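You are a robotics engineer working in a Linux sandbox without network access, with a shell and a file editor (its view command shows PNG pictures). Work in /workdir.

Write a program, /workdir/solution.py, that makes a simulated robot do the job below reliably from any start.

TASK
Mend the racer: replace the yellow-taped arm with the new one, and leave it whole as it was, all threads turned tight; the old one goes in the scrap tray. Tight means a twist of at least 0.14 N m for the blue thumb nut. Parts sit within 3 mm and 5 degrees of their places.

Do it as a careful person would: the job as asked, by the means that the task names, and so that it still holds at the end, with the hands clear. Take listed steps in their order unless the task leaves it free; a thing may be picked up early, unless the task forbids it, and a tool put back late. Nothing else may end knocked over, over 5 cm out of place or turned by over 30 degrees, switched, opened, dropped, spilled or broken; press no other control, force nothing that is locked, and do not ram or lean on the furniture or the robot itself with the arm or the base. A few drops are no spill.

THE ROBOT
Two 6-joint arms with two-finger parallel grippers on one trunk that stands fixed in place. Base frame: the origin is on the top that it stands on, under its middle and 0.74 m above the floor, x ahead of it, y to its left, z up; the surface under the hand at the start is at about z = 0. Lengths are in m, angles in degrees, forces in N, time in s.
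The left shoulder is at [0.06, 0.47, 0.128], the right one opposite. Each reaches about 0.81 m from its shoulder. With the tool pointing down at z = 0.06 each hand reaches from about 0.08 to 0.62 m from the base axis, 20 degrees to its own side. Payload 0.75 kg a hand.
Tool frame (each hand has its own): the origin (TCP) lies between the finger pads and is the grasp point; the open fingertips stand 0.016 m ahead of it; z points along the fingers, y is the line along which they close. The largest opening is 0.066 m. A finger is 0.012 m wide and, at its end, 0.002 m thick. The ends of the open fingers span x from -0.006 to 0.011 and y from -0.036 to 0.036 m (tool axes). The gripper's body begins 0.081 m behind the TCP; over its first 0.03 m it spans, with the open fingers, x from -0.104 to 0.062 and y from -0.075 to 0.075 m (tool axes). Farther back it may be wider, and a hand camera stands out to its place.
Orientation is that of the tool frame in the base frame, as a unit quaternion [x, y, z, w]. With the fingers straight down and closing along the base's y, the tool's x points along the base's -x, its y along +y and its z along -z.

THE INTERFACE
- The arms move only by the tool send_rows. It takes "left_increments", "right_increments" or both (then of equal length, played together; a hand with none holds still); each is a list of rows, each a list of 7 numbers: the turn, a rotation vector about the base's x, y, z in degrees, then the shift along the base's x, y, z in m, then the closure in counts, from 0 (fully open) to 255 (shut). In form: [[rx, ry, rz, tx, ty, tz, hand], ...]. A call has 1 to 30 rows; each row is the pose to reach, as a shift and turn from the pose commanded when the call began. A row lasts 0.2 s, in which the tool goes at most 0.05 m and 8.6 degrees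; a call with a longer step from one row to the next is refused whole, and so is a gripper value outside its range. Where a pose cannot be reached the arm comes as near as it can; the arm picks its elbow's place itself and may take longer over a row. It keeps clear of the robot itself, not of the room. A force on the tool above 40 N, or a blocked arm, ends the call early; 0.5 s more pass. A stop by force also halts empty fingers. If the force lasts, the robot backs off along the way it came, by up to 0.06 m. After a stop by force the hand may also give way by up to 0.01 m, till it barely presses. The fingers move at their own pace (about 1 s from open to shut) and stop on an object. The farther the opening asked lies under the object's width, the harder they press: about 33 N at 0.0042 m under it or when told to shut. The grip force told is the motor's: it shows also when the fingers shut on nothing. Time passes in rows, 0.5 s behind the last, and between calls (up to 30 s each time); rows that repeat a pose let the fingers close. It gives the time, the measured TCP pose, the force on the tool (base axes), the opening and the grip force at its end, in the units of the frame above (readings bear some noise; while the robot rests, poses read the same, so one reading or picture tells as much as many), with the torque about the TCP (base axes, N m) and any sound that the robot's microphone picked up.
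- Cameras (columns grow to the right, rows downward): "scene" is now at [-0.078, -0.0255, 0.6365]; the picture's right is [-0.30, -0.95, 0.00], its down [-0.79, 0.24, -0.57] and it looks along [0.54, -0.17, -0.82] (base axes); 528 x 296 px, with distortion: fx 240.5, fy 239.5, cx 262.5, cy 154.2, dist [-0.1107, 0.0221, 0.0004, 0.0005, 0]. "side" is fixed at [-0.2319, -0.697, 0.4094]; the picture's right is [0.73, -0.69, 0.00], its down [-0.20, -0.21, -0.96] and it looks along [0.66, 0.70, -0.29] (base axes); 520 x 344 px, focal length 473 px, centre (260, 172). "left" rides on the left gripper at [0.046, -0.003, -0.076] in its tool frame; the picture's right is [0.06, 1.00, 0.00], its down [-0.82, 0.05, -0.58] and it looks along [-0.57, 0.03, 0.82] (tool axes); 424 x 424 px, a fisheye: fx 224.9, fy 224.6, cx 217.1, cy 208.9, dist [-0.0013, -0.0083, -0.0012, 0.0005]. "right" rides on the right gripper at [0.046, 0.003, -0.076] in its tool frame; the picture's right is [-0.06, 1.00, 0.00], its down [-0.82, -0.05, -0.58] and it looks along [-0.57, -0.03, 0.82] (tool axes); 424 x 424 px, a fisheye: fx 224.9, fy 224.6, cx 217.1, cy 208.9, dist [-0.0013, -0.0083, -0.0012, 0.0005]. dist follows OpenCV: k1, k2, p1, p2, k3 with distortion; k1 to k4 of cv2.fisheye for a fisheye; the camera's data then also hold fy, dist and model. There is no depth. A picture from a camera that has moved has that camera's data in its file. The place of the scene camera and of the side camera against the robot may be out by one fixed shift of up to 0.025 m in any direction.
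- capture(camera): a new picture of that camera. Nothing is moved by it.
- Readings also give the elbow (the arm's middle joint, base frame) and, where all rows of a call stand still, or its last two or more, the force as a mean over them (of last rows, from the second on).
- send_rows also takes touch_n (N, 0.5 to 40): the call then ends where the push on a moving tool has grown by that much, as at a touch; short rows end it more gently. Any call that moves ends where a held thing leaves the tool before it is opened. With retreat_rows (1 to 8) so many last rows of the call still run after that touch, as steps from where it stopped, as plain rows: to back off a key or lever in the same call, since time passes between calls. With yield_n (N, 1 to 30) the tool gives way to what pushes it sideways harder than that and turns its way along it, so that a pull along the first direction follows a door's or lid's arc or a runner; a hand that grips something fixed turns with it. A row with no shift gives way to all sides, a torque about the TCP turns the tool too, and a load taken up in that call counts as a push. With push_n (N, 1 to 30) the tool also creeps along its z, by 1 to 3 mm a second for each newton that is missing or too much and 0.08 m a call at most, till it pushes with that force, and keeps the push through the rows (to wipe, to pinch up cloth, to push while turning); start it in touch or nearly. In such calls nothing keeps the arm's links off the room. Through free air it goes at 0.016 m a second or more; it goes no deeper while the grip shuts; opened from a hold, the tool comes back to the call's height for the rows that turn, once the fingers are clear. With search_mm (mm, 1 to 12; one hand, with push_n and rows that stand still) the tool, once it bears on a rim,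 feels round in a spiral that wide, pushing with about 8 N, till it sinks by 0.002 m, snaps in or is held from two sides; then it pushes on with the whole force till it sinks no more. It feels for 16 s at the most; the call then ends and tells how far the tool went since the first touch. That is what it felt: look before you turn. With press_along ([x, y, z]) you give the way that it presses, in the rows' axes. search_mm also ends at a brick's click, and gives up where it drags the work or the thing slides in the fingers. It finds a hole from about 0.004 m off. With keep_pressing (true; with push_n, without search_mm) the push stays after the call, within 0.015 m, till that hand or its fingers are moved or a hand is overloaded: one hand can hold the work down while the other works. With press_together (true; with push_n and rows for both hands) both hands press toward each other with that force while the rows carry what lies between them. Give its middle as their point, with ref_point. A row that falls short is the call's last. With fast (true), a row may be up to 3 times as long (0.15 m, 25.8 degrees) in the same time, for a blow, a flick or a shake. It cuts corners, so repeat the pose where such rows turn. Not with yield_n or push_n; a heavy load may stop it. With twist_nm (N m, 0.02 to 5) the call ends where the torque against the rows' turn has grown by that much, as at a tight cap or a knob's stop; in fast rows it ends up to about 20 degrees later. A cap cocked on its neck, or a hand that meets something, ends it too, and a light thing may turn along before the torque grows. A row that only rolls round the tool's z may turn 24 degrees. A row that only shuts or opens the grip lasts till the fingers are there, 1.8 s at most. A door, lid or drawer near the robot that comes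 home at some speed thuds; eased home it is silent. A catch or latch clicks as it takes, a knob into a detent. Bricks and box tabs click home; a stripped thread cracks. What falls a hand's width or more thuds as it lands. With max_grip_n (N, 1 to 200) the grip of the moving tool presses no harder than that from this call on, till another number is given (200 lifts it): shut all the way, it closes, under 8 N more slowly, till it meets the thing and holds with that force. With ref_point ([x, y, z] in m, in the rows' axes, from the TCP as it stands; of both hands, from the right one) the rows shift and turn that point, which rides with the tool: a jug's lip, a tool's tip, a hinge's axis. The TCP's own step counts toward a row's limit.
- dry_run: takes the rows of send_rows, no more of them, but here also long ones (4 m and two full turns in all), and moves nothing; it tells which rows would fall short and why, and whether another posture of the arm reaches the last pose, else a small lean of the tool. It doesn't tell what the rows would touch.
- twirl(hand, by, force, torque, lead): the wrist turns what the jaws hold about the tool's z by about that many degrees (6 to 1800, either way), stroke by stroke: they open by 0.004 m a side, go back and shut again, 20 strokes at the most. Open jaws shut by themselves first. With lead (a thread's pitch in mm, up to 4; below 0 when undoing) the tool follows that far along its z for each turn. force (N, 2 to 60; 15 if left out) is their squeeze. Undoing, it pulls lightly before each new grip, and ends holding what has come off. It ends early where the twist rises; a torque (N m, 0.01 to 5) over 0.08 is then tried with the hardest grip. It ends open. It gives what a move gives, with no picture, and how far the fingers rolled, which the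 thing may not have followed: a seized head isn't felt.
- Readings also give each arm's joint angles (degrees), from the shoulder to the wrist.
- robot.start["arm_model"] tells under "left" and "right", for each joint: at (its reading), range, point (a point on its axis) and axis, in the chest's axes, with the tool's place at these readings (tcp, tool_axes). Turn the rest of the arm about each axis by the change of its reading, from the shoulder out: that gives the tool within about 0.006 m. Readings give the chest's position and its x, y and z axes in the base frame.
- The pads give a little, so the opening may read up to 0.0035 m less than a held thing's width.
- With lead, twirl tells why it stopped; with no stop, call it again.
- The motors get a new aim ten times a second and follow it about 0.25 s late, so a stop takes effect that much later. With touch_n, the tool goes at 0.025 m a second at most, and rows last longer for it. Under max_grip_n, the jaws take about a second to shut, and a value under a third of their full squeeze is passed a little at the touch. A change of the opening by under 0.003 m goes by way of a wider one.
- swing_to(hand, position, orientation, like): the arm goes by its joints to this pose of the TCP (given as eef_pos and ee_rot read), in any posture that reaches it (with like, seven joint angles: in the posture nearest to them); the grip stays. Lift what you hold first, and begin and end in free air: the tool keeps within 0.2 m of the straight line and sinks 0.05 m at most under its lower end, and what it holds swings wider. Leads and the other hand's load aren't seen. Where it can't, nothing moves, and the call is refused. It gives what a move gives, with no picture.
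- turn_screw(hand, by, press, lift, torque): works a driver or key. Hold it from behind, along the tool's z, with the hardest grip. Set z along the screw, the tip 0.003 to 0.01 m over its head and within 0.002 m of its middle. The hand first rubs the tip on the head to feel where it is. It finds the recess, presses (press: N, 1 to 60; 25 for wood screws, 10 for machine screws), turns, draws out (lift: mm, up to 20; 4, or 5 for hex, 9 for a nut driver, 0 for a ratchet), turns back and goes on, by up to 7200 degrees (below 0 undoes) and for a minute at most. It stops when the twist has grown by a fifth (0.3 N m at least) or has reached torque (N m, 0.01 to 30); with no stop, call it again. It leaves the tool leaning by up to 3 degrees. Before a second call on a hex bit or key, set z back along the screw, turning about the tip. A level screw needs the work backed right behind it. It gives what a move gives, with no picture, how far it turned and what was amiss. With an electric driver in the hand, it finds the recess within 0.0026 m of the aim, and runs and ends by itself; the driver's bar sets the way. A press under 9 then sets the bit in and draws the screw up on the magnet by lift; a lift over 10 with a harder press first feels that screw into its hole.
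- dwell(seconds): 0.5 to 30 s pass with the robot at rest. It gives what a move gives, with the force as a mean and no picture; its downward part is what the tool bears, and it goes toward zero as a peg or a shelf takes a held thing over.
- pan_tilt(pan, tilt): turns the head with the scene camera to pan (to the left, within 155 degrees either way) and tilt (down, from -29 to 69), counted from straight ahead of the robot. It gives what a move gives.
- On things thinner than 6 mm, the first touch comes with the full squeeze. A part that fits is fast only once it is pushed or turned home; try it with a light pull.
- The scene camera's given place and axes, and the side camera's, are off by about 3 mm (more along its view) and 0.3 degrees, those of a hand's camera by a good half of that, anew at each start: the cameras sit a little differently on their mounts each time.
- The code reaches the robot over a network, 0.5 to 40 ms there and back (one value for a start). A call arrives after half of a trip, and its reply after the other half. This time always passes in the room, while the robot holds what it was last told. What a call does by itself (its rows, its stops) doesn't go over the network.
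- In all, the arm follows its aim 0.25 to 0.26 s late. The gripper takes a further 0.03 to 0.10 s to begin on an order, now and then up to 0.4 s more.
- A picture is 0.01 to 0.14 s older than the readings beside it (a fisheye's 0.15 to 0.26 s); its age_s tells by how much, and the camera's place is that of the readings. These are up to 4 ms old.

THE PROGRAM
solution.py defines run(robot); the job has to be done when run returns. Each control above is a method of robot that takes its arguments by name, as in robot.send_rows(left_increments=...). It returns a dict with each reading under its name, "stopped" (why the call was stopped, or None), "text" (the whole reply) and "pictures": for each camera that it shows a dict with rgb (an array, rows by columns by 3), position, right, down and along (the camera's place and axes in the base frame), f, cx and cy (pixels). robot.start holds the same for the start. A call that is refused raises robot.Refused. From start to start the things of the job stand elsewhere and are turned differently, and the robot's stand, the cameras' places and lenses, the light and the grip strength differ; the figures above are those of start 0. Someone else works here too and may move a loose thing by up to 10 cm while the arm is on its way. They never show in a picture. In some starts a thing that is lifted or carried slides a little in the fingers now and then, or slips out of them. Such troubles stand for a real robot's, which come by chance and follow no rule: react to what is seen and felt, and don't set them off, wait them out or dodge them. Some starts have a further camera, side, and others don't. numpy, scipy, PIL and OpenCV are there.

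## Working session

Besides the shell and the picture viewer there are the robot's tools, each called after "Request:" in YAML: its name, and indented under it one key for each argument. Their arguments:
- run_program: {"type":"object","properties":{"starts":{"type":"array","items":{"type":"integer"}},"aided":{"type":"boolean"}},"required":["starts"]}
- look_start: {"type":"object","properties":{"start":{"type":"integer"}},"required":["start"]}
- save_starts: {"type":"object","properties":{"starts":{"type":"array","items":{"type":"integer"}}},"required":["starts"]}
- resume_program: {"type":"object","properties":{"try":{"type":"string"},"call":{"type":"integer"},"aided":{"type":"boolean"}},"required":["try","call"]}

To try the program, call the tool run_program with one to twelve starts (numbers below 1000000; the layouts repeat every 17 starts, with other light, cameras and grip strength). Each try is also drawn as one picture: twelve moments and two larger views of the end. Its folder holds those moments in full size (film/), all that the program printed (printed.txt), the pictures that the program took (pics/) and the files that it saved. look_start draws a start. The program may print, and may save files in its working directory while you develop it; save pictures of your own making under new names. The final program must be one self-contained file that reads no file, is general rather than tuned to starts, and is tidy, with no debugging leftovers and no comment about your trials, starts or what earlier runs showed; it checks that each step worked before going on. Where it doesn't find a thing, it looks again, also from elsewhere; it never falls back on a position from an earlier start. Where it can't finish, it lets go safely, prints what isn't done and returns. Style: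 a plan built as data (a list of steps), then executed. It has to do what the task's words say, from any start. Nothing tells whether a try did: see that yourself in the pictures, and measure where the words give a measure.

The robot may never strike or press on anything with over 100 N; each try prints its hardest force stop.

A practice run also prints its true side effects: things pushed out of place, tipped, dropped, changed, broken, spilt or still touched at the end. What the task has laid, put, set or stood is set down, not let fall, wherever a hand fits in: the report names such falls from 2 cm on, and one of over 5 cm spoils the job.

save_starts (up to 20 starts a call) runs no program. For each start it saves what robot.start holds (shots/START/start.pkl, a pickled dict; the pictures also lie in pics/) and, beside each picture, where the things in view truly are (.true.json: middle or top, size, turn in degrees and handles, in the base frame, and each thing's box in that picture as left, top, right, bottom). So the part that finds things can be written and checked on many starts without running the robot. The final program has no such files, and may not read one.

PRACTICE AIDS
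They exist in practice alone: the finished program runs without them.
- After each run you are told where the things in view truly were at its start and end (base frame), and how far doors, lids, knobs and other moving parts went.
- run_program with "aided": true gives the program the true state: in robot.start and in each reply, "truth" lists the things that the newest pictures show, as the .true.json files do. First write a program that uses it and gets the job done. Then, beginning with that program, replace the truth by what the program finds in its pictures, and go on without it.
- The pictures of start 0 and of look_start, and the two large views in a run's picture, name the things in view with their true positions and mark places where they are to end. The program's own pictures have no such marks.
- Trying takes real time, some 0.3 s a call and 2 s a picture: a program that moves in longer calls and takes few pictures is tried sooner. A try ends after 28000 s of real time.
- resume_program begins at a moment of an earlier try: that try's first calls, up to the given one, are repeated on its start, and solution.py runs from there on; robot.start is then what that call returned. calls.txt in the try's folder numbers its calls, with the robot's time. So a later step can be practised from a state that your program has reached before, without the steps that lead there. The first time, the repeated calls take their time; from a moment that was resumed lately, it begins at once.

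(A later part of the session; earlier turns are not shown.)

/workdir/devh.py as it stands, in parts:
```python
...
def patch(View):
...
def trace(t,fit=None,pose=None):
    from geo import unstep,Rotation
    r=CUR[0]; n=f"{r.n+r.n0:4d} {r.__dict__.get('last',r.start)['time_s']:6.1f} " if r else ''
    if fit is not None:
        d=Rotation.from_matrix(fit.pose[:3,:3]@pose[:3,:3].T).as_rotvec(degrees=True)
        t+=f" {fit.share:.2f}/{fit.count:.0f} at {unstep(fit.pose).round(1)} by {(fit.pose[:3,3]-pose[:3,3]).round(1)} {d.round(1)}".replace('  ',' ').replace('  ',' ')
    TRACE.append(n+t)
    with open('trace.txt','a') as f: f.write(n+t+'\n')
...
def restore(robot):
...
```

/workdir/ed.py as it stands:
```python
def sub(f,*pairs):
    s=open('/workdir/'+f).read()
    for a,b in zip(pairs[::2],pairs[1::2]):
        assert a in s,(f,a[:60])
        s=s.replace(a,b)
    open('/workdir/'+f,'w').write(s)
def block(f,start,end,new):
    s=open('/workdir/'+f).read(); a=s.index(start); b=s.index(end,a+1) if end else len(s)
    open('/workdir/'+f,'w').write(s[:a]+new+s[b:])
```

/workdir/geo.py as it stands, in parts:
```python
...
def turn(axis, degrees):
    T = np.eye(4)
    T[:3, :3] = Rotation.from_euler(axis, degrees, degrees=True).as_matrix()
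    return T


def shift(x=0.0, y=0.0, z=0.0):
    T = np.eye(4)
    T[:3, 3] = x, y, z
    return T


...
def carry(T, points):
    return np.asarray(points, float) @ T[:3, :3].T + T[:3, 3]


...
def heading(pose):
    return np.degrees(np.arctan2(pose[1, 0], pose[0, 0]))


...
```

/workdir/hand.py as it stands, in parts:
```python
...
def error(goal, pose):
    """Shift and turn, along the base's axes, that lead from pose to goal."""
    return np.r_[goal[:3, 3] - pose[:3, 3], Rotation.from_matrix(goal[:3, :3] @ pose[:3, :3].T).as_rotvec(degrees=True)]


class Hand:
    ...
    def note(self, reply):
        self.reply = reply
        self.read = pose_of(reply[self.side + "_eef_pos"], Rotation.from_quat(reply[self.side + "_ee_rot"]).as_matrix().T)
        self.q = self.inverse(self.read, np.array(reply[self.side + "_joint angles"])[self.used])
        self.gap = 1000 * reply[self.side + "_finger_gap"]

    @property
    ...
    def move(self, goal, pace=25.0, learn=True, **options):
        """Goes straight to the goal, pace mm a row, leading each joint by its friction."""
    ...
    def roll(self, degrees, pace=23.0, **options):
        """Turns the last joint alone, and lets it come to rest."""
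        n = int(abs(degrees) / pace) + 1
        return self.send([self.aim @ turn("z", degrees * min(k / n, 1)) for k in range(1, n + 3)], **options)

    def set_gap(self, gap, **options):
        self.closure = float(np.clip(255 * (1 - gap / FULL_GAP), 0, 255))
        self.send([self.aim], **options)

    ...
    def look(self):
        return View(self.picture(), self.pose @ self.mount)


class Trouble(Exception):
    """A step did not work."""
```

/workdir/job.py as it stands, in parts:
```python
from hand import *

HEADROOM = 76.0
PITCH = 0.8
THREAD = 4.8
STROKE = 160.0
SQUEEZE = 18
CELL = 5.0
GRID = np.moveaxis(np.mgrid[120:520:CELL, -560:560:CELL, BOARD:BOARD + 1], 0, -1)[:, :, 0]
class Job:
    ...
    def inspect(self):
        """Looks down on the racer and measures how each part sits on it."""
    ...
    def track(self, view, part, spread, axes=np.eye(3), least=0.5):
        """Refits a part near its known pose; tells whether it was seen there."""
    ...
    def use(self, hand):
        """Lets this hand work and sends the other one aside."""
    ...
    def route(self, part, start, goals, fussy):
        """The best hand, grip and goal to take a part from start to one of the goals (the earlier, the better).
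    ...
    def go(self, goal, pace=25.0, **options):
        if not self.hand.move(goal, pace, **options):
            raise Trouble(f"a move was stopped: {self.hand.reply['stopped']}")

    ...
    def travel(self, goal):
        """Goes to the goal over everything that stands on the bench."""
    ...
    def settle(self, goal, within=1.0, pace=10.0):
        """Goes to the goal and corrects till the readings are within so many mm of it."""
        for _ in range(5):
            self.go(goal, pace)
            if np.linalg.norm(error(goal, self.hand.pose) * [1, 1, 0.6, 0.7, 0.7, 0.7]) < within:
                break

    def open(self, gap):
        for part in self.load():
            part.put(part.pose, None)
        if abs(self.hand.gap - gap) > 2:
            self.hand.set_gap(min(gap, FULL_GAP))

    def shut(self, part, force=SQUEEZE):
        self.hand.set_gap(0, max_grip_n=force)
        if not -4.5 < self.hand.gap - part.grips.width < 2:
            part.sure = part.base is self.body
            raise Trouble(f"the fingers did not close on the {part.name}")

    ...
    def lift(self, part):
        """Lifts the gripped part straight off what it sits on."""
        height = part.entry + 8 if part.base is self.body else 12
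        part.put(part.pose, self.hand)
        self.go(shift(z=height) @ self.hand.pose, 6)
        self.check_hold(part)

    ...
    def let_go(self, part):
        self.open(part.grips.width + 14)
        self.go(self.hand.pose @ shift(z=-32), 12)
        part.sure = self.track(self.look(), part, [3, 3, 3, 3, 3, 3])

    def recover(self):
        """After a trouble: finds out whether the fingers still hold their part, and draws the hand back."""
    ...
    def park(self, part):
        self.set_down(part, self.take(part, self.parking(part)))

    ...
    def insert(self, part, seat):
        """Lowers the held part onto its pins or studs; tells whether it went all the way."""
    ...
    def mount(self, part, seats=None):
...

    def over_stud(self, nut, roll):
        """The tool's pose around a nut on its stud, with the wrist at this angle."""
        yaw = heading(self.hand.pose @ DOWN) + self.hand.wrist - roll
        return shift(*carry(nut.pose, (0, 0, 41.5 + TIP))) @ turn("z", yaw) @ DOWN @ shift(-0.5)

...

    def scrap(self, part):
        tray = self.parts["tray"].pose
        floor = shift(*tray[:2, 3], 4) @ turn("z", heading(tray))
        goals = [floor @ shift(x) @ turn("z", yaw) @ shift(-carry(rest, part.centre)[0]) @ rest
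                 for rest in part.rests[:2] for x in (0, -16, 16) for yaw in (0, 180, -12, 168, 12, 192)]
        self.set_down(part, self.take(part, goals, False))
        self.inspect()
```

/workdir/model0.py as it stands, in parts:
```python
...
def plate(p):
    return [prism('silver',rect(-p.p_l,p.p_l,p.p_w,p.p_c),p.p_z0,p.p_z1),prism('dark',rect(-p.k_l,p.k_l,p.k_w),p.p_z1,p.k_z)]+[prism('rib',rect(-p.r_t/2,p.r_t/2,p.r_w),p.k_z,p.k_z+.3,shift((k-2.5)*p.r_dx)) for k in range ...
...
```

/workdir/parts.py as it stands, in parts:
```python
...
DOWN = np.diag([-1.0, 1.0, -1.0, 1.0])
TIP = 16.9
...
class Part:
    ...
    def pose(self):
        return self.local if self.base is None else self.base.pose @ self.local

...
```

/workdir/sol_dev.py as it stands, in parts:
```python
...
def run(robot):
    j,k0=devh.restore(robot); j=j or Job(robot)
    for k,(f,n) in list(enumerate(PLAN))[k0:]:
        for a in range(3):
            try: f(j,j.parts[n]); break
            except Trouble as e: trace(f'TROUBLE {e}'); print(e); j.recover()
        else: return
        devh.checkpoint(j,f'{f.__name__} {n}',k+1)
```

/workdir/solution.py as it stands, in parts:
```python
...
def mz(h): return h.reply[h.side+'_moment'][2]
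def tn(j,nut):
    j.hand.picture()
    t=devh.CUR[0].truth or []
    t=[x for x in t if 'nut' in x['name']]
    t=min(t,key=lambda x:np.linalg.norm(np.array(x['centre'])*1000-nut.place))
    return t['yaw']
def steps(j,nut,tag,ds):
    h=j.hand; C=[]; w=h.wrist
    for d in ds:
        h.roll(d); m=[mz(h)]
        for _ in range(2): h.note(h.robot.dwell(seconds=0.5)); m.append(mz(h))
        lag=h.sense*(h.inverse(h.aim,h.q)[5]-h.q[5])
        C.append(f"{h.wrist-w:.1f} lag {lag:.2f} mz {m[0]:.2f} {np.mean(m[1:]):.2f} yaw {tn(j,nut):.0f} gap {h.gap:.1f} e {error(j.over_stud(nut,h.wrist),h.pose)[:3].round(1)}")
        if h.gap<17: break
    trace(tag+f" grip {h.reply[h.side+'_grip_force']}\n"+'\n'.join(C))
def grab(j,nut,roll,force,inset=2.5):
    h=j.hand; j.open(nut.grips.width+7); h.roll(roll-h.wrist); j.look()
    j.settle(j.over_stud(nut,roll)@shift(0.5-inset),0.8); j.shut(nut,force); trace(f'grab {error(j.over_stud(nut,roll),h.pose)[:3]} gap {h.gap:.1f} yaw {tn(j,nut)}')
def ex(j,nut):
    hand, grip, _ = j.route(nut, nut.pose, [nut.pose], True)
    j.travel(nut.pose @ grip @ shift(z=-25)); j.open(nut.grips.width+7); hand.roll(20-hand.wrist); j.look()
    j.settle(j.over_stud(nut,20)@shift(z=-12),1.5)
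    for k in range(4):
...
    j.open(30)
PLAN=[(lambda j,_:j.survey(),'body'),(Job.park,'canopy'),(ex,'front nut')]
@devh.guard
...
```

```bash
cd /workdir; python3 - <<'E'
from ed import *
block('solution.py',"    grab(j,nut,20,200); steps(j,nut,'loosen',[-1]","    j.open(30)","""    for k in range(4):
        grab(j,nut,-30,200,2.0); steps(j,nut,'tighten',[10]*6)
    grab(j,nut,20,200,2.0); steps(j,nut,'loosen',[-2]*3+[-10]*4)
""")
sub('solution.py',"for _ in range(3): h.note","for _ in range(2): h.note")
E
```

```text
(no output)
```

Request:
resume_program:
  try: "runs/015_start0"
  call: 52
  aided: true

```text
start 0: the program ran to its end; ended at 240 s after 173 calls; force stops 0; side effects: none; picture: runs/024_start0/film.png
truly, at the start (base frame, m): arm middle [0.377, -0.172, 0.038], turned -45.0 degrees; arm middle [0.377, -0.077, 0.038], turned 45.0 degrees; arm middle [0.283, -0.078, 0.038], turned 135.0 degrees; arm middle [0.386, -0.367, 0.03], turned 39.0 degrees; silver clamp plate middle [0.33, -0.125, 0.041], turned -90.0 degrees; orange canopy middle [0.33, -0.125, 0.051], turned -90.0 degrees; yellow-taped arm middle [0.283, -0.172, 0.038], turned -135.0 degrees; scrap top [0.42, 0.08, 0.013], turned -90.0 degrees; scrap tray middle [0.42, 0.08, 0.023], turned -90.0 degrees; racer body middle [0.334, -0.125, 0.034], turned -90.0 degrees; green repair board middle [0.33, -0.125, 0.014], turned -90.0 degrees; racer leaflet middle [0.608, -0.134, 0.133], turned -91.0 degrees; landing pad middle [0.366, 0.37, 0.001], its own corners [[0.208, 0.537, 0.001], [0.205, 0.21, 0.001], [0.535, 0.212, 0.001], [0.425, 0.393, 0.001]], 88% lying open; grey wire reel middle [0.699, 0.265, 0.377], turned 90.0 degrees
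truly, at the end (base frame, m): arm middle [0.378, -0.172, 0.038], turned -44.0 degrees; arm middle [0.377, -0.077, 0.038], turned 46.0 degrees; arm middle [0.282, -0.078, 0.038], turned 136.0 degrees; arm middle [0.386, -0.367, 0.03], turned 39.0 degrees; silver clamp plate middle [0.33, -0.125, 0.041], turned -89.0 degrees; blue thumb nut middle [0.286, -0.125, 0.043], turned 151.0 degrees; blue thumb nut middle [0.374, -0.124, 0.044], turned -89.0 degrees; orange canopy middle [0.318, -0.272, 0.023], turned -90.0 degrees; yellow-taped arm middle [0.283, -0.173, 0.038], turned -134.0 degrees; scrap top [0.42, 0.08, 0.013], turned -90.0 degrees; racer body middle [0.334, -0.125, 0.034], turned -89.0 degrees; green repair board middle [0.33, -0.125, 0.014], turned -90.0 degrees; scrap tray middle [0.42, 0.08, 0.023], turned -90.0 degrees; landing pad middle [0.366, 0.37, 0.001], its own corners [[0.208, 0.537, 0.001], [0.205, 0.21, 0.001], [0.535, 0.212, 0.001], [0.425, 0.393, 0.001]], 88% lying open; racer leaflet middle [0.608, -0.134, 0.133], turned -91.0 degrees
```

```bash
cd /workdir; sed -n '/restored/,$p' runs/024_start0/trace.txt | grep -v "body " | sed 's/  */ /g' | cut -c1-130 | tail -80
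```

```text
 0 88.9 restored /workdir/runs/015_start0/ck_88.9_0.319_-0.270_0.069_0.229_0.400_0.253.pkl for 88.9_0.318_-0.270_0.069_0.229_0.400
 70 112.2 grab [ 0.26 -0.92 -0.29] gap 20.2 yaw -90.0
 94 131.5 tighten grip 32.8
10.0 lag 0.16 mz 0.11 0.08 yaw -100 gap 20.2 e [ 0.1 -0.9 -0.2]
19.9 lag 0.29 mz 0.16 0.11 yaw -110 gap 20.2 e [-0.1 -0.8 -0.2]
29.8 lag 0.37 mz 0.15 0.10 yaw -120 gap 20.2 e [-0.3 -0.8 -0.5]
39.8 lag 0.41 mz 0.15 0.11 yaw -130 gap 20.2 e [-0.5 -0.8 -0.5]
49.5 lag 0.70 mz 0.17 0.12 yaw -140 gap 20.2 e [-1. -1.2 -0.2]
59.6 lag 0.57 mz 0.14 0.10 yaw -150 gap 20.2 e [-1. -1. -0.2]
 100 136.5 grab [ 0.19 -1.6 -0.83] gap 20.6 yaw -150.0
 124 155.8 tighten grip 33.0
9.5 lag 0.71 mz 0.17 0.14 yaw -159 gap 20.6 e [-0. -1.5 -0.9]
19.4 lag 0.75 mz 0.19 0.14 yaw -169 gap 20.6 e [-0.3 -1.5 -0.9]
29.7 lag 0.46 mz 0.20 0.11 yaw -179 gap 20.6 e [-0.6 -1.3 -0.9]
39.7 lag 0.40 mz 0.15 0.11 yaw 178 gap 20.6 e [-0.7 -1.1 -1. ]
50.1 lag 0.02 mz 0.13 0.12 yaw 177 gap 19.8 e [-1.1 -1.2 -0.8]
60.1 lag 0.02 mz 0.21 0.19 yaw 171 gap 19.8 e [-1.2 -0.9 -0.7]
 132 163.5 grab [-0.02 -1.49 -0.46] gap 20.7 yaw 171.0
 156 182.7 tighten grip 33.5
9.3 lag 0.49 mz 0.23 0.14 yaw 162 gap 20.7 e [-0.3 -1.4 -0.5]
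19.5 lag 0.32 mz 0.19 0.14 yaw 160 gap 20.8 e [-0.5 -1.1 -0.5]
29.8 lag 0.01 mz 0.05 0.03 yaw 160 gap 20.2 e [-0.7 -1. -0.6]
39.6 lag 0.22 mz 0.21 0.14 yaw 156 gap 20.1 e [-1.2 -1.1 -0.7]
49.0 lag 0.79 mz 0.29 0.17 yaw 147 gap 20.1 e [-1.3 -0.9 -0.7]
59.3 lag 0.52 mz 0.25 0.17 yaw 138 gap 20.2 e [-1.5 -0.6 -0.6]
 163 189.2 grab [-0.24 -1.03 0.41] gap 20.9 yaw 138.0
 187 208.4 tighten grip 32.7
8.8 lag 0.71 mz 0.21 0.16 yaw 137 gap 20.9 e [-0.4 -1.9 0.4]
19.2 lag 0.37 mz 0.21 0.14 yaw 137 gap 20.0 e [-0.8 -1.5 0.3]
29.0 lag 0.56 mz 0.32 0.17 yaw 133 gap 20.1 e [-1. -1.3 0.3]
39.0 lag 0.50 mz 0.36 0.21 yaw 124 gap 20.1 e [-1.3 -1.1 0.3]
49.2 lag 0.30 mz 0.23 0.16 yaw 123 gap 21.0 e [-1.4 -0.9 0.2]
59.3 lag 0.20 mz 0.18 0.16 yaw 122 gap 20.7 e [-1.3 -0.6 0.2]
 196 217.1 grab [-1.05 -0.73 -0.27] gap 20.7 yaw 122.0
 224 239.5 loosen grip 32.7
-1.5 lag -0.66 mz -0.18 -0.08 yaw 123 gap 20.6 e [-1.1 -0.7 -0.3]
-3.7 lag -0.39 mz -0.15 -0.07 yaw 123 gap 20.6 e [-1.2 -0.8 -0.3]
-5.7 lag -0.44 mz -0.05 -0.01 yaw 123 gap 20.5 e [-1.4 -1.1 -0.3]
-15.7 lag -0.44 mz -0.16 -0.12 yaw 124 gap 20.0 e [-1.7 -2.1 -0.1]
-25.8 lag -0.33 mz -0.24 -0.10 yaw 131 gap 20.0 e [-1.8 -1.7 -0.1]
-35.8 lag -0.36 mz -0.22 -0.11 yaw 141 gap 20.1 e [-1.4 -1.9 -0.1]
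-45.9 lag -0.25 mz -0.27 -0.07 yaw 151 gap 20.1 e [-0.9 -1.8 -0.3]
```

```bash
cd /workdir; python3 - <<'E'
from ed import *
block('solution.py',"    for k in range(4):\n        grab","    j.open(30)","""    h=hand
    for thr in (0.06,0.1,0.14,0.18,0.22,0.26,0.3):
        for k in range(2):
            grab(j,nut,-35,200,2.0); w=h.wrist
            ok=h.roll(70,3.0 if nut.name[0]=='f' else 6.0,twist_nm=thr)
            trace(f"thr {thr} rolled {h.wrist-w:.0f} stop {not ok} mz {mz(h)} yaw {tn(j,nut)} gap {h.gap:.1f} e {error(j.over_stud(nut,h.wrist),h.pose)[:3].round(1)}")
            if not ok: break
""")
sub('solution.py',"(ex,'front nut')","(ex,'front nut'),(ex,'rear nut')","    j.open(30)","    j.open(30); j.go(shift(z=30)@h.pose)","; trace(f'grab {error(j.over_stud(nut,roll),h.pose)[:3]} gap {h.gap:.1f} yaw {tn(j,nut)}')","; trace(f'grab {error(j.over_stud(nut,roll),h.pose)[:3]} gap {h.gap:.1f} mz {mz(h)}')")
sub('job.py',"41.5 + TIP","42.8 + TIP")
E
```

```text
(no output)
```

Request:
resume_program:
  try: "runs/015_start0"
  call: 52
  aided: true

```text
start 0: the program ran to its end; ended at 260 s after 145 calls; force stops 0; side effects: none; picture: runs/025_start0/film.png
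truly, at the start (base frame, m): arm middle [0.377, -0.172, 0.038], turned -45.0 degrees; arm middle [0.377, -0.077, 0.038], turned 45.0 degrees; arm middle [0.283, -0.078, 0.038], turned 135.0 degrees; arm middle [0.386, -0.367, 0.03], turned 39.0 degrees; silver clamp plate middle [0.33, -0.125, 0.041], turned -90.0 degrees; orange canopy middle [0.33, -0.125, 0.051], turned -90.0 degrees; yellow-taped arm middle [0.283, -0.172, 0.038], turned -135.0 degrees; scrap top [0.42, 0.08, 0.013], turned -90.0 degrees; scrap tray middle [0.42, 0.08, 0.023], turned -90.0 degrees; racer body middle [0.334, -0.125, 0.034], turned -90.0 degrees; green repair board middle [0.33, -0.125, 0.014], turned -90.0 degrees; racer leaflet middle [0.608, -0.134, 0.133], turned -91.0 degrees; landing pad middle [0.366, 0.37, 0.001], its own corners [[0.208, 0.537, 0.001], [0.205, 0.21, 0.001], [0.535, 0.212, 0.001], [0.425, 0.393, 0.001]], 88% lying open; grey wire reel middle [0.699, 0.265, 0.377], turned 90.0 degrees
truly, at the end (base frame, m): arm middle [0.377, -0.173, 0.038], turned -45.0 degrees; arm middle [0.378, -0.078, 0.038], turned 44.0 degrees; arm middle [0.283, -0.077, 0.038], turned 135.0 degrees; arm middle [0.386, -0.367, 0.03], turned 39.0 degrees; silver clamp plate middle [0.33, -0.125, 0.041], turned -91.0 degrees; blue thumb nut middle [0.286, -0.124, 0.043], turned 142.0 degrees; blue thumb nut middle [0.374, -0.125, 0.043], turned 179.0 degrees; orange canopy middle [0.319, -0.272, 0.023], turned -90.0 degrees; yellow-taped arm middle [0.282, -0.172, 0.038], turned -136.0 degrees; scrap top [0.42, 0.08, 0.013], turned -90.0 degrees; racer body middle [0.334, -0.125, 0.034], turned -91.0 degrees; green repair board middle [0.33, -0.125, 0.014], turned -90.0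 degrees; scrap tray middle [0.42, 0.08, 0.023], turned -90.0 degrees; racer leaflet middle [0.608, -0.134, 0.133], turned -91.0 degrees; landing pad middle [0.366, 0.37, 0.001], its own corners [[0.208, 0.537, 0.001], [0.205, 0.21, 0.001], [0.535, 0.212, 0.001], [0.425, 0.393, 0.001]], 88% lying open
```

```bash
cd /workdir; sed -n '/restored/,$p' runs/025_start0/trace.txt | grep -v "body \|! send" | sed 's/  */ /g' | cut -c1-130 | tail -80
```

```text
 0 88.9 restored /workdir/runs/015_start0/ck_88.9_0.319_-0.270_0.069_0.229_0.400_0.253.pkl for 88.9_0.318_-0.270_0.069_0.229_0.400
 66 108.3 grab [-0.44 -2.25 -0.34] gap 20.1 mz -0.03
 68 109.4 thr 0.06 rolled 4 stop True mz -0.13 yaw -94.0 gap 20.1 e [-0.5 -2.2 -0.3]
 77 119.4 grab [-0.36 -2.93 -2.25] gap 20.4 mz 0.04
 79 126.5 thr 0.1 rolled 44 stop True mz -0.18 yaw -133.0 gap 20.0 e [-1.6 -1.9 -2.6]
 87 135.3 grab [-0.07 -1.64 -0.82] gap 20.4 mz -0.03
 89 139.7 thr 0.14 rolled 31 stop True mz -0.16 yaw -156.0 gap 19.9 e [-1.1 -1.9 -1. ]
 96 147.3 grab [-0.19 -1.88 0.09] gap 20.3 mz 0.01
 98 151.3 thr 0.18 rolled 35 stop True mz -0.09 yaw 169.0 gap 20.4 e [-1. -2. 0.3]
 105 158.8 grab [-0.1 -1.94 -0.27] gap 20.4 mz -0.02
 107 160.8 thr 0.22 rolled 9 stop True mz -0.09 yaw 160.0 gap 20.3 e [-0.3 -2. -0.1]
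 115 169.5 grab [-0.11 -1.99 0.14] gap 20.0 mz 0.0
 117 170.9 thr 0.26 rolled 6 stop True mz -0.19 yaw 158.0 gap 19.9 e [ 0.1 -1.3 0.2]
 122 175.6 grab [ 0.72 -1.63 0.28] gap 20.1 mz -0.05
 124 179.0 thr 0.3 rolled 26 stop True mz -0.15 yaw 142.0 gap 20.1 e [ 0.3 -0.6 0.3]
 139 198.1 grab [-0.3 -1.52 -0.46] gap 20.8 mz 0.05
 141 199.1 thr 0.06 rolled 2 stop True mz -0.06 yaw -96.0 gap 20.3 e [-0.2 -1.4 -0.5]
 150 209.0 grab [ 0.06 -1. -0.81] gap 20.3 mz 0.02
 152 210.0 thr 0.1 rolled 4 stop True mz -0.22 yaw -101.0 gap 20.3 e [ 0. -1. -0.8]
 157 214.7 grab [-0.46 -0.99 -0.65] gap 20.2 mz -0.01
 159 215.7 thr 0.14 rolled 4 stop True mz -0.23 yaw -103.0 gap 20.1 e [-0.5 -1.2 -0.7]
 165 221.9 grab [-0.9 -1.76 -0.79] gap 20.2 mz -0.03
 167 223.3 thr 0.18 rolled 13 stop True mz -0.18 yaw -111.0 gap 20.1 e [-1.1 -1.7 -0.8]
 175 232.1 grab [-0.02 -1.12 -0.53] gap 20.5 mz 0.0
 177 235.7 thr 0.22 rolled 44 stop True mz -0.24 yaw -143.0 gap 20.0 e [ 0.4 -1.1 -0.8]
 183 242.2 grab [-0.34 -1.53 -0.15] gap 20.7 mz -0.07
 185 244.7 thr 0.26 rolled 24 stop True mz -0.29 yaw -159.0 gap 20.3 e [-1.6 -1.2 0.1]
 193 253.8 grab [-0.62 -2.21 -0.18] gap 20.5 mz 0.06
 195 257.7 thr 0.3 rolled 50 stop True mz -0.14 yaw 179.0 gap 20.1 e [-1.1 -0.7 -0.4]
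```

```bash
cd /workdir; python3 - <<'E'
from ed import *
block('job.py',"    def over_stud(","    def scrap(",'''    def over_stud(self, nut, roll, inset=1.0):
        """The tool's pose around a nut on its stud, with the wrist at this angle."""
        yaw = heading(self.hand.pose @ DOWN) + self.hand.wrist - roll
        return shift(*carry(nut.pose, (0, 0, 42.8 + TIP))) @ turn("z", yaw) @ DOWN @ shift(-inset)

    def straddle(self, nut, roll):
        """Brings the open fingers to just above a nut on its stud."""
        hand, grip, _ = self.route(nut, nut.pose, [nut.pose], True)
        self.use(hand)
        self.travel(nut.pose @ grip @ shift(z=-25))
        self.open(nut.grips.width + 6)
        hand.roll(roll - hand.wrist)
        self.look()
        self.settle(self.over_stud(nut, roll) @ shift(z=-12), 1.5)

    def regrip(self, nut, roll, force, inset=1.0):
        """Opens, rolls the wrist to this angle, measures the nut's height and takes it again, centred on the stud."""
        hand = self.hand
        self.open(nut.grips.width + 6)
        hand.roll(roll - hand.wrist)
        height = nut.local[2, 3]
        self.track(self.look(), nut, [0.1, 0.1, 2, 0.1, 0.1, 0.1])
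        trace(f"height {nut.local[2, 3]:.2f} model {height:.2f}")  # DEV
        nut.local = nut.seat @ shift(z=np.clip((height + nut.local[2, 3]) / 2, 0, THREAD))
        goal = self.over_stud(nut, roll, inset)
        trace(f"regrip {error(goal, hand.pose)[:3]}")  # DEV
        if np.linalg.norm(error(goal, hand.pose) * [1, 1, 0.6, 0.5, 0.5, 0]) > 1.3:
            self.settle(goal, 1.3)
        self.shut(nut, force)

    def stroke(self, nut, degrees, force, **options):
        """Turns a nut along its thread; tells whether the whole stroke was made."""
        hand = self.hand
        self.regrip(nut, -degrees / 2, force)
        before = hand.wrist
        whole = hand.roll(degrees, **options)
        nut.local = nut.local @ shift(z=PITCH * (before - hand.wrist) / 360)
        trace(f"stroke {hand.wrist - before:.0f} gap {hand.gap:.1f} mz {hand.twist} {whole}")  # DEV
        return whole

    def unscrew(self, nut):
        self.straddle(nut, STROKE / 2)
        for _ in range(8):
            self.stroke(nut, -STROKE, SQUEEZE)
        self.lift(nut)

    def run_down(self, nut):
        """Turns a nut till it bears on the plate."""
        self.straddle(nut, -STROKE / 2)
        for _ in range(12):
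            if not self.stroke(nut, STROKE, 26, twist_nm=0.06) and nut.local[2, 3] < 0.8:
                return
        raise Trouble(f"the {nut.name} does not run down its stud")

    def tighten(self, nut):
        """Turns a nut on in small steps till the twist, less the wrist's own friction, is well over what is asked."""
        hand, twists = self.hand, [0, 0, 0]

        def small_step():
            hand.roll(8)
            return hand.twist

        self.open(nut.grips.width + 6)
        hand.roll(-32 - hand.wrist)
        friction = np.mean([small_step() for _ in range(6)])
        for _ in range(7):
            self.regrip(nut, -32, HARDEST, inset=2.0)
            trace(f"yaw {devh.yaw(nut)}")  # DEV
            for _ in range(8):
                twists.append(small_step() - friction)
                if hand.gap < nut.grips.width - 4 or sorted(twists)[-3] > 1.4 * TIGHT:
                    break
            trace(f"twists {friction:.3f} {np.round(twists[-8:], 2)} gap {hand.gap:.1f}")  # DEV
            if sorted(twists)[-3] > 1.4 * TIGHT:
                break
        self.let_go(nut)
        trace(f"yaw {devh.yaw(nut)}")  # DEV
        if sorted(twists)[-3] < TIGHT:
            raise Trouble(f"the {nut.name} does not get tight")

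''')
sub('job.py',"STROKE = 160.0\nSQUEEZE = 18\n","STROKE = 320.0\nSQUEEZE = 18\nHARDEST = 200\nTIGHT = 0.14\n","from hand import *\n","from hand import *\nimport devh  # DEV\n")
sub('hand.py','''        self.gap = 1000 * reply[self.side + "_finger_gap"]
''','''        self.gap, self.twist = 1000 * reply[self.side + "_finger_gap"], reply[self.side + "_moment"][2]
''')
open('devh.py','a').write('''
def true(part,name):
    t=[x for x in CUR[0].truth or [] if name in x['name'] and 'centre' in x]
    return min(t,key=lambda x:np.linalg.norm(np.array(x['centre'])*1000-part.place)) if t else None
def yaw(nut):
    t=true(nut,'nut'); return t and t['yaw']
''')
E
cat > solution.py <<'E'
import sys; sys.path.insert(0,'/workdir')
from job import *
import devh
devh.patch(View)
def front(j,nut):
    j.straddle(nut,100); j.stroke(nut,-STROKE,18); j.stroke(nut,-200,18); j.open(28.2); j.look(); trace(f'loosened {devh.yaw(nut)}')
    j.run_down(nut); j.tighten(nut)
def rear(j,nut):
    j.straddle(nut,-32); h=j.hand
    for k in range(9):
        j.regrip(nut,-32,200,2.0); trace(f'yaw {devh.yaw(nut)}'); h.roll(64,3.0 if k<6 else 1.5); trace(f'crank mz {h.twist} gap {h.gap:.1f}')
    j.let_go(nut); trace(f'yaw {devh.yaw(nut)}')
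def can(j,p):
    j.mount(p); trace(str(devh.true(p,'canopy')))
PLAN=[(front,'front nut'),(rear,'rear nut'),(can,'canopy')]
@devh.guard
def run(robot):
    j,k0=devh.restore(robot)
    for f,n in PLAN:
        try: f(j,j.parts[n])
        except Trouble as e: trace(f'TROUBLE {e}'); j.recover()
E
```

```text
(no output)
```

Request:
resume_program:
  try: "runs/015_start0"
  call: 52
  aided: true

```text
start 0: the program ran to its end; ended at 288 s after 135 calls; force stops 0; side effects: rq nut1 is still touched; picture: runs/026_start0/film.png
truly, at the start (base frame, m): arm middle [0.377, -0.172, 0.038], turned -45.0 degrees; arm middle [0.377, -0.077, 0.038], turned 45.0 degrees; arm middle [0.283, -0.078, 0.038], turned 135.0 degrees; arm middle [0.386, -0.367, 0.03], turned 39.0 degrees; silver clamp plate middle [0.33, -0.125, 0.041], turned -90.0 degrees; orange canopy middle [0.33, -0.125, 0.051], turned -90.0 degrees; yellow-taped arm middle [0.283, -0.172, 0.038], turned -135.0 degrees; scrap top [0.42, 0.08, 0.013], turned -90.0 degrees; scrap tray middle [0.42, 0.08, 0.023], turned -90.0 degrees; racer body middle [0.334, -0.125, 0.034], turned -90.0 degrees; green repair board middle [0.33, -0.125, 0.014], turned -90.0 degrees; racer leaflet middle [0.608, -0.134, 0.133], turned -91.0 degrees; landing pad middle [0.366, 0.37, 0.001], its own corners [[0.208, 0.537, 0.001], [0.205, 0.21, 0.001], [0.535, 0.212, 0.001], [0.425, 0.393, 0.001]], 88% lying open; grey wire reel middle [0.699, 0.265, 0.377], turned 90.0 degrees
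truly, at the end (base frame, m): arm middle [0.377, -0.173, 0.038], turned -46.0 degrees; arm middle [0.378, -0.078, 0.038], turned 44.0 degrees; arm middle [0.283, -0.077, 0.038], turned 134.0 degrees; arm middle [0.386, -0.367, 0.03], turned 39.0 degrees; silver clamp plate middle [0.33, -0.125, 0.041], turned -91.0 degrees; blue thumb nut middle [0.286, -0.124, 0.044], turned 172.0 degrees; blue thumb nut middle [0.374, -0.125, 0.043], turned 152.0 degrees; orange canopy middle [0.319, -0.272, 0.023], turned -90.0 degrees; yellow-taped arm middle [0.283, -0.172, 0.038], turned -136.0 degrees; scrap top [0.42, 0.08, 0.013], turned -90.0 degrees; racer body middle [0.334, -0.125, 0.034], turned -91.0 degrees; green repair board middle [0.33, -0.125, 0.014], turned -90.0 degrees; scrap tray middle [0.42, 0.08, 0.023], turned -90.0 degrees; racer leaflet middle [0.608, -0.134, 0.133], turned -91.0 degrees; landing pad middle [0.366, 0.37, 0.001], its own corners [[0.208, 0.537, 0.001], [0.205, 0.21, 0.001], [0.535, 0.212, 0.001], [0.425, 0.393, 0.001]], 88% lying open
EXC Refused('the rows must be a list of 1 to 30 entries')
```

```bash
cd /workdir; sed -n '/restored/,$p' runs/026_start0/trace.txt | grep -v "body \| nut [01]\|regrip\|beside\|canopy [01]" | sed 's/  */ /g' | cut -c1-150 | tail -100
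```

```text
 0 88.9 restored /workdir/runs/015_start0/ck_88.9_0.319_-0.270_0.069_0.229_0.400_0.253.pkl for 88.9_0.318_-0.270_0.069_0.229_0.400_0.253
 61 101.5 height -0.10 model 0.00
 65 109.5 stroke -319 gap 21.2 mz -0.08 True
 68 113.8 height 1.02 model 0.71
 73 122.0 stroke -199 gap 21.0 mz -0.11 True
 75 122.9 loosened 67.0
 85 137.3 height 0.92 model 1.31
 89 147.2 stroke 319 gap 20.0 mz 0.04 True
 92 151.9 height 0.73 model 0.40
 96 160.7 ! send_rows ['stopped in row 11 (right hand): the torque grew by the amount asked; the commanded pose is now the measured one']
 96 160.7 stroke 218 gap 20.1 mz -0.15 False
 106 171.6 height -0.80 model 0.08
 112 179.5 yaw -108.0
 120 188.5 twists 0.022 [0.12 0.17 0.13 0.11 0.15 0.15 0.13 0.16] gap 20.2
 123 191.0 height -0.57 model 0.00
 128 197.6 yaw -157.0
 132 202.1 twists 0.022 [0.15 0.15 0.13 0.16 0.16 0.22 0.25 0.28] gap 20.4
 135 204.7 yaw 172.0
 145 218.2 height 0.25 model 0.00
 148 222.3 yaw -91.0
 149 227.6 crank mz 0.19 gap 20.6
 152 230.0 height 0.50 model 0.13
 155 234.0 yaw -152.0
 156 239.3 crank mz 0.32 gap 20.2
 159 241.8 height 0.27 model 0.31
 162 245.9 yaw 164.0
 163 251.2 crank mz 0.08 gap 20.2
 166 253.7 height 0.27 model 0.29
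 168 256.5 yaw 157.0
 169 261.8 crank mz 0.08 gap 20.2
 172 264.3 height 0.26 model 0.28
 174 266.9 yaw 155.0
 175 272.2 crank mz 0.03 gap 20.3
 178 274.7 height 0.30 model 0.27
 180 277.3 yaw 154.0
 181 282.6 crank mz 0.0 gap 20.3
 184 285.1 height 0.28 model 0.29
 186 287.7 yaw 152.0
 186 287.7 Traceback (most recent call last):
 File "/workdir/devh.py", line 69, in run
 try: f(robot)
 ~^^^^^^^
 File "solution.py", line 20, in run
 try: f(j,j.parts[n])
 ~^^^^^^^^^^^^^^
 File "solution.py", line 11, in rear
 ~~~~~~^^^^^^^^^^^^^^^^^^^^^^^^
 File "/workdir/hand.py", line 185, in roll
 return self.send([self.aim @ turn("z", degrees * min(k / n, 1)) for k in range(1, n + 3)], **options)
 ~~~~~~~~~^^^^^^^^^^^^^^^^^^^^^^^^^^^^^^^^^^^^^^^^^^^^^^^^^^^^^^^^^^^^^^^^^^^^^^^^^^^^^^^^^^^^^
 File "/workdir/hand.py", line 134, in send
 self.note(self.robot.send_rows(**{self.side + "_increments": rows}, **options))
 ~~~~~~~~~~~~~~~~~~~~^^^^^^^^^^^^^^^^^^^^^^^^^^^^^^^^^^^^^^^^^^^^^^^^
 File "/workdir/devh.py", line 11, in g
 o=f(**k); s.n+=1
 ~~~~~~~~~~~~^^
Refused: the rows must be a list of 1 to 30 entries
```

```bash
cd /workdir; python3 - <<'E'
from ed import *
sub('job.py',"1.4 * TIGHT","2 * TIGHT","        for _ in range(7):\n            self.regrip(nut, -32, HARDEST","        for _ in range(5):\n            self.regrip(nut, -32, HARDEST")
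E
grep -n "pop\|sound" runs/015_start0/trace.txt runs/015_start14/trace.txt | cut -c1-200
cat > solution.py <<'E'
import sys; sys.path.insert(0,'/workdir')
from job import *
import devh
devh.patch(View)
def T(p): t=devh.true(p,'canopy'); return t and (t['centre'],t['yaw'],t['tilt'])
def can(j,p):
    j.mount(p); trace(f'mounted {T(p)}')
    h=j.hand
    # press with shut fingers
    top=p.pose@shift(z=64.1+TIP)@turn('z',heading(h.pose@DOWN)-heading(p.pose))@DOWN@shift(-3)
    j.travel(top@shift(z=-20)); h.set_gap(20); j.look(); j.settle(top@shift(z=-5),1.5)
    for d in range(-2,13,2):
        h.move(top@shift(z=d),3,learn=False); r=h.reply; j.look(); trace(f"press {d} z {error(top,h.pose)[:3]} f {r[h.side+'_force']} {r.get(h.side+'_mean force')} {T(p)}")
    j.go(top@shift(z=-30)); j.inspect(); trace(f'pressed {T(p)}')
    j.park(p)
PLAN=[(can,'canopy')]
@devh.guard
def run(robot):
    j,k0=devh.restore(robot)
    for f,n in PLAN:
        try: f(j,j.parts[n])
        except Trouble as e: trace(f'TROUBLE {e}'); j.recover()
E
```

```text
runs/015_start0/trace.txt:47:  41   75.5 ! send_rows ['heard: pop']
runs/015_start14/trace.txt:61:  55  103.3 ! send_rows ['heard: pop']
```

Request:
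resume_program:
  try: "runs/015_start0"
  call: 52
  aided: true

```text
start 0: the program ran to its end; ended at 186 s after 78 calls; force stops 0; side effects: none; picture: runs/027_start0/film.png
truly, at the start (base frame, m): arm middle [0.377, -0.172, 0.038], turned -45.0 degrees; arm middle [0.377, -0.077, 0.038], turned 45.0 degrees; arm middle [0.283, -0.078, 0.038], turned 135.0 degrees; arm middle [0.386, -0.367, 0.03], turned 39.0 degrees; silver clamp plate middle [0.33, -0.125, 0.041], turned -90.0 degrees; orange canopy middle [0.33, -0.125, 0.051], turned -90.0 degrees; yellow-taped arm middle [0.283, -0.172, 0.038], turned -135.0 degrees; scrap top [0.42, 0.08, 0.013], turned -90.0 degrees; scrap tray middle [0.42, 0.08, 0.023], turned -90.0 degrees; racer body middle [0.334, -0.125, 0.034], turned -90.0 degrees; green repair board middle [0.33, -0.125, 0.014], turned -90.0 degrees; racer leaflet middle [0.608, -0.134, 0.133], turned -91.0 degrees; landing pad middle [0.366, 0.37, 0.001], its own corners [[0.208, 0.537, 0.001], [0.205, 0.21, 0.001], [0.535, 0.212, 0.001], [0.425, 0.393, 0.001]], 88% lying open; grey wire reel middle [0.699, 0.265, 0.377], turned 90.0 degrees
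truly, at the end (base frame, m): arm middle [0.377, -0.173, 0.038], turned -45.0 degrees; arm middle [0.377, -0.078, 0.038], turned 45.0 degrees; arm middle [0.282, -0.078, 0.038], turned 135.0 degrees; arm middle [0.386, -0.367, 0.03], turned 39.0 degrees; silver clamp plate middle [0.33, -0.125, 0.041], turned -90.0 degrees; blue thumb nut middle [0.286, -0.125, 0.044], turned -90.0 degrees; blue thumb nut middle [0.374, -0.125, 0.044], turned -90.0 degrees; orange canopy middle [0.28, -0.332, 0.023], turned -90.0 degrees; yellow-taped arm middle [0.282, -0.173, 0.038], turned -135.0 degrees; scrap top [0.42, 0.08, 0.013], turned -90.0 degrees; racer body middle [0.334, -0.125, 0.034], turned -90.0 degrees; green repair board middle [0.33, -0.125, 0.014], turned -90.0 degrees; landing pad middle [0.366, 0.37, 0.001], its own corners [[0.208, 0.537, 0.001], [0.205, 0.21, 0.001], [0.535, 0.212, 0.001], [0.425, 0.393, 0.001]], 88% lying open; racer leaflet middle [0.608, -0.134, 0.133], turned -91.0 degrees; scrap tray middle [0.42, 0.08, 0.023], turned -90.0 degrees
```

```bash
cd /workdir; sed -n '/restored/,$p' runs/027_start0/trace.txt | grep -v "body \| nut [01]\|regrip\|canopy [01]\|arm . [01]\|arm [01]\|plate [01]" | sed 's/  */ /g' | cut -c1-170 | tail -70
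```

```text
 0 88.9 restored /workdir/runs/015_start0/ck_88.9_0.319_-0.270_0.069_0.229_0.400_0.253.pkl for 88.9_0.318_-0.270_0.069_0.229_0.400_0.253
 52 88.9 take canopy right False [ 317.88 -279.4 32.14 0.15 0.5 178.84] [ 332.67 -132.82 60.54 0.11 0.05 178.85]
 69 112.1 miss [[-0.6, -0.6, 25.4], [-0.6, -0.7, 25.8]] f [-1.1, -0.1, -0.9]
 69 112.1 beside [-1.8 -2.14]
 71 114.4 miss [[0.6, 1.0, 17.5], [0.6, 1.1, 17.6]] f [1.1, 0.1, 0.0]
 71 114.4 beside [0.1 0.46]
 73 116.1 miss [[0.3, 0.3, 17.7], [0.3, 0.5, 17.5]] f [0.0, -0.5, -0.2]
 73 116.1 beside [-0.22 -0.2 ]
 75 118.3 miss [[-0.4, -0.7, 8.6], [-0.4, -0.5, 7.2]] f [-0.2, 0.0, 0.2]
 77 120.3 miss [[-0.2, -0.2, 2.4], [-0.2, -0.1, 2.3]] f [-0.2, 0.3, -0.9]
 78 122.3 ! send_rows ['heard: snap']
 79 122.3 miss [[0.3, -0.1, 0.0], [0.3, -0.0, 0.4]] f [1.0, 0.5, 4.5]
 82 125.5 miss [[0.4, 0.1, 0.1], [0.4, 0.2, 0.5]] f [1.5, 1.1, 0.2]
 87 131.7 sits canopy [ 0.01 0.33 0.06 0.21 -0.01 0.09]
 87 131.7 sits plate [0. 0. 0. 0. 0. 0.]
 87 131.7 sits arm 2 [ 0.37 -0.23 0.05 0.01 0.01 0.17]
 87 131.7 sits arm 3 [-0.19 0.47 -0.07 0. -0.01 -0.32]
 87 131.7 mounted ([0.33, -0.125, 0.051], -90.0, 0)
 93 140.2 press -2 z [ 0.82 -0.1 -4.42] f [0.4, 0.2, 0.6] None ([0.33, -0.125, 0.051], -90.0, 0)
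 95 142.1 press 0 z [ 0.44 -0.04 -1.86] f [-0.4, -0.4, -0.6] None ([0.33, -0.125, 0.051], -90.0, 0)
 97 143.9 press 2 z [-0.41 -0.84 -0.54] f [1.2, 0.6, 0.1] None ([0.33, -0.125, 0.051], -90.0, 0)
 99 145.8 press 4 z [-0.27 -0.46 1.26] f [0.5, -0.4, 3.6] None ([0.33, -0.125, 0.05], -90.0, 0)
 101 147.7 press 6 z [-0.27 -0.56 1.26] f [0.2, 1.9, 5.6] None ([0.33, -0.125, 0.05], -90.0, 0)
 103 149.8 press 8 z [-0.37 -0.56 1.26] f [-1.1, -1.7, 5.6] None ([0.33, -0.125, 0.05], -90.0, 0)
 105 151.9 press 10 z [-0.47 -0.65 1.36] f [-1.9, -3.3, 8.2] None ([0.33, -0.125, 0.05], -90.0, 0)
 107 154.3 press 12 z [-0.45 -0.69 1.36] f [-1.1, -1.5, 11.8] None ([0.33, -0.125, 0.05], -90.0, 0)
 111 158.9 sits canopy [0.02 0.49 0.04 0.37 0.04 0.1 ]
 111 158.9 sits plate [0. 0. 0. 0. 0. 0.]
 111 158.9 sits arm 2 [ 0.68 -0.1 0.08 0.02 0.02 0.15]
 111 158.9 sits arm 3 [-0.26 0.44 -0.17 -0.01 -0.04 -0.36]
 111 158.9 pressed ([0.33, -0.125, 0.051], -90.0, 0)
 111 158.9 take canopy right False [ 338.48 -132.93 60.67 0.34 0.06 -0.96] [ 283. -340.05 32.4 0. 0. -0.96]
 120 172.5 ! send_rows ['heard: pop']
```

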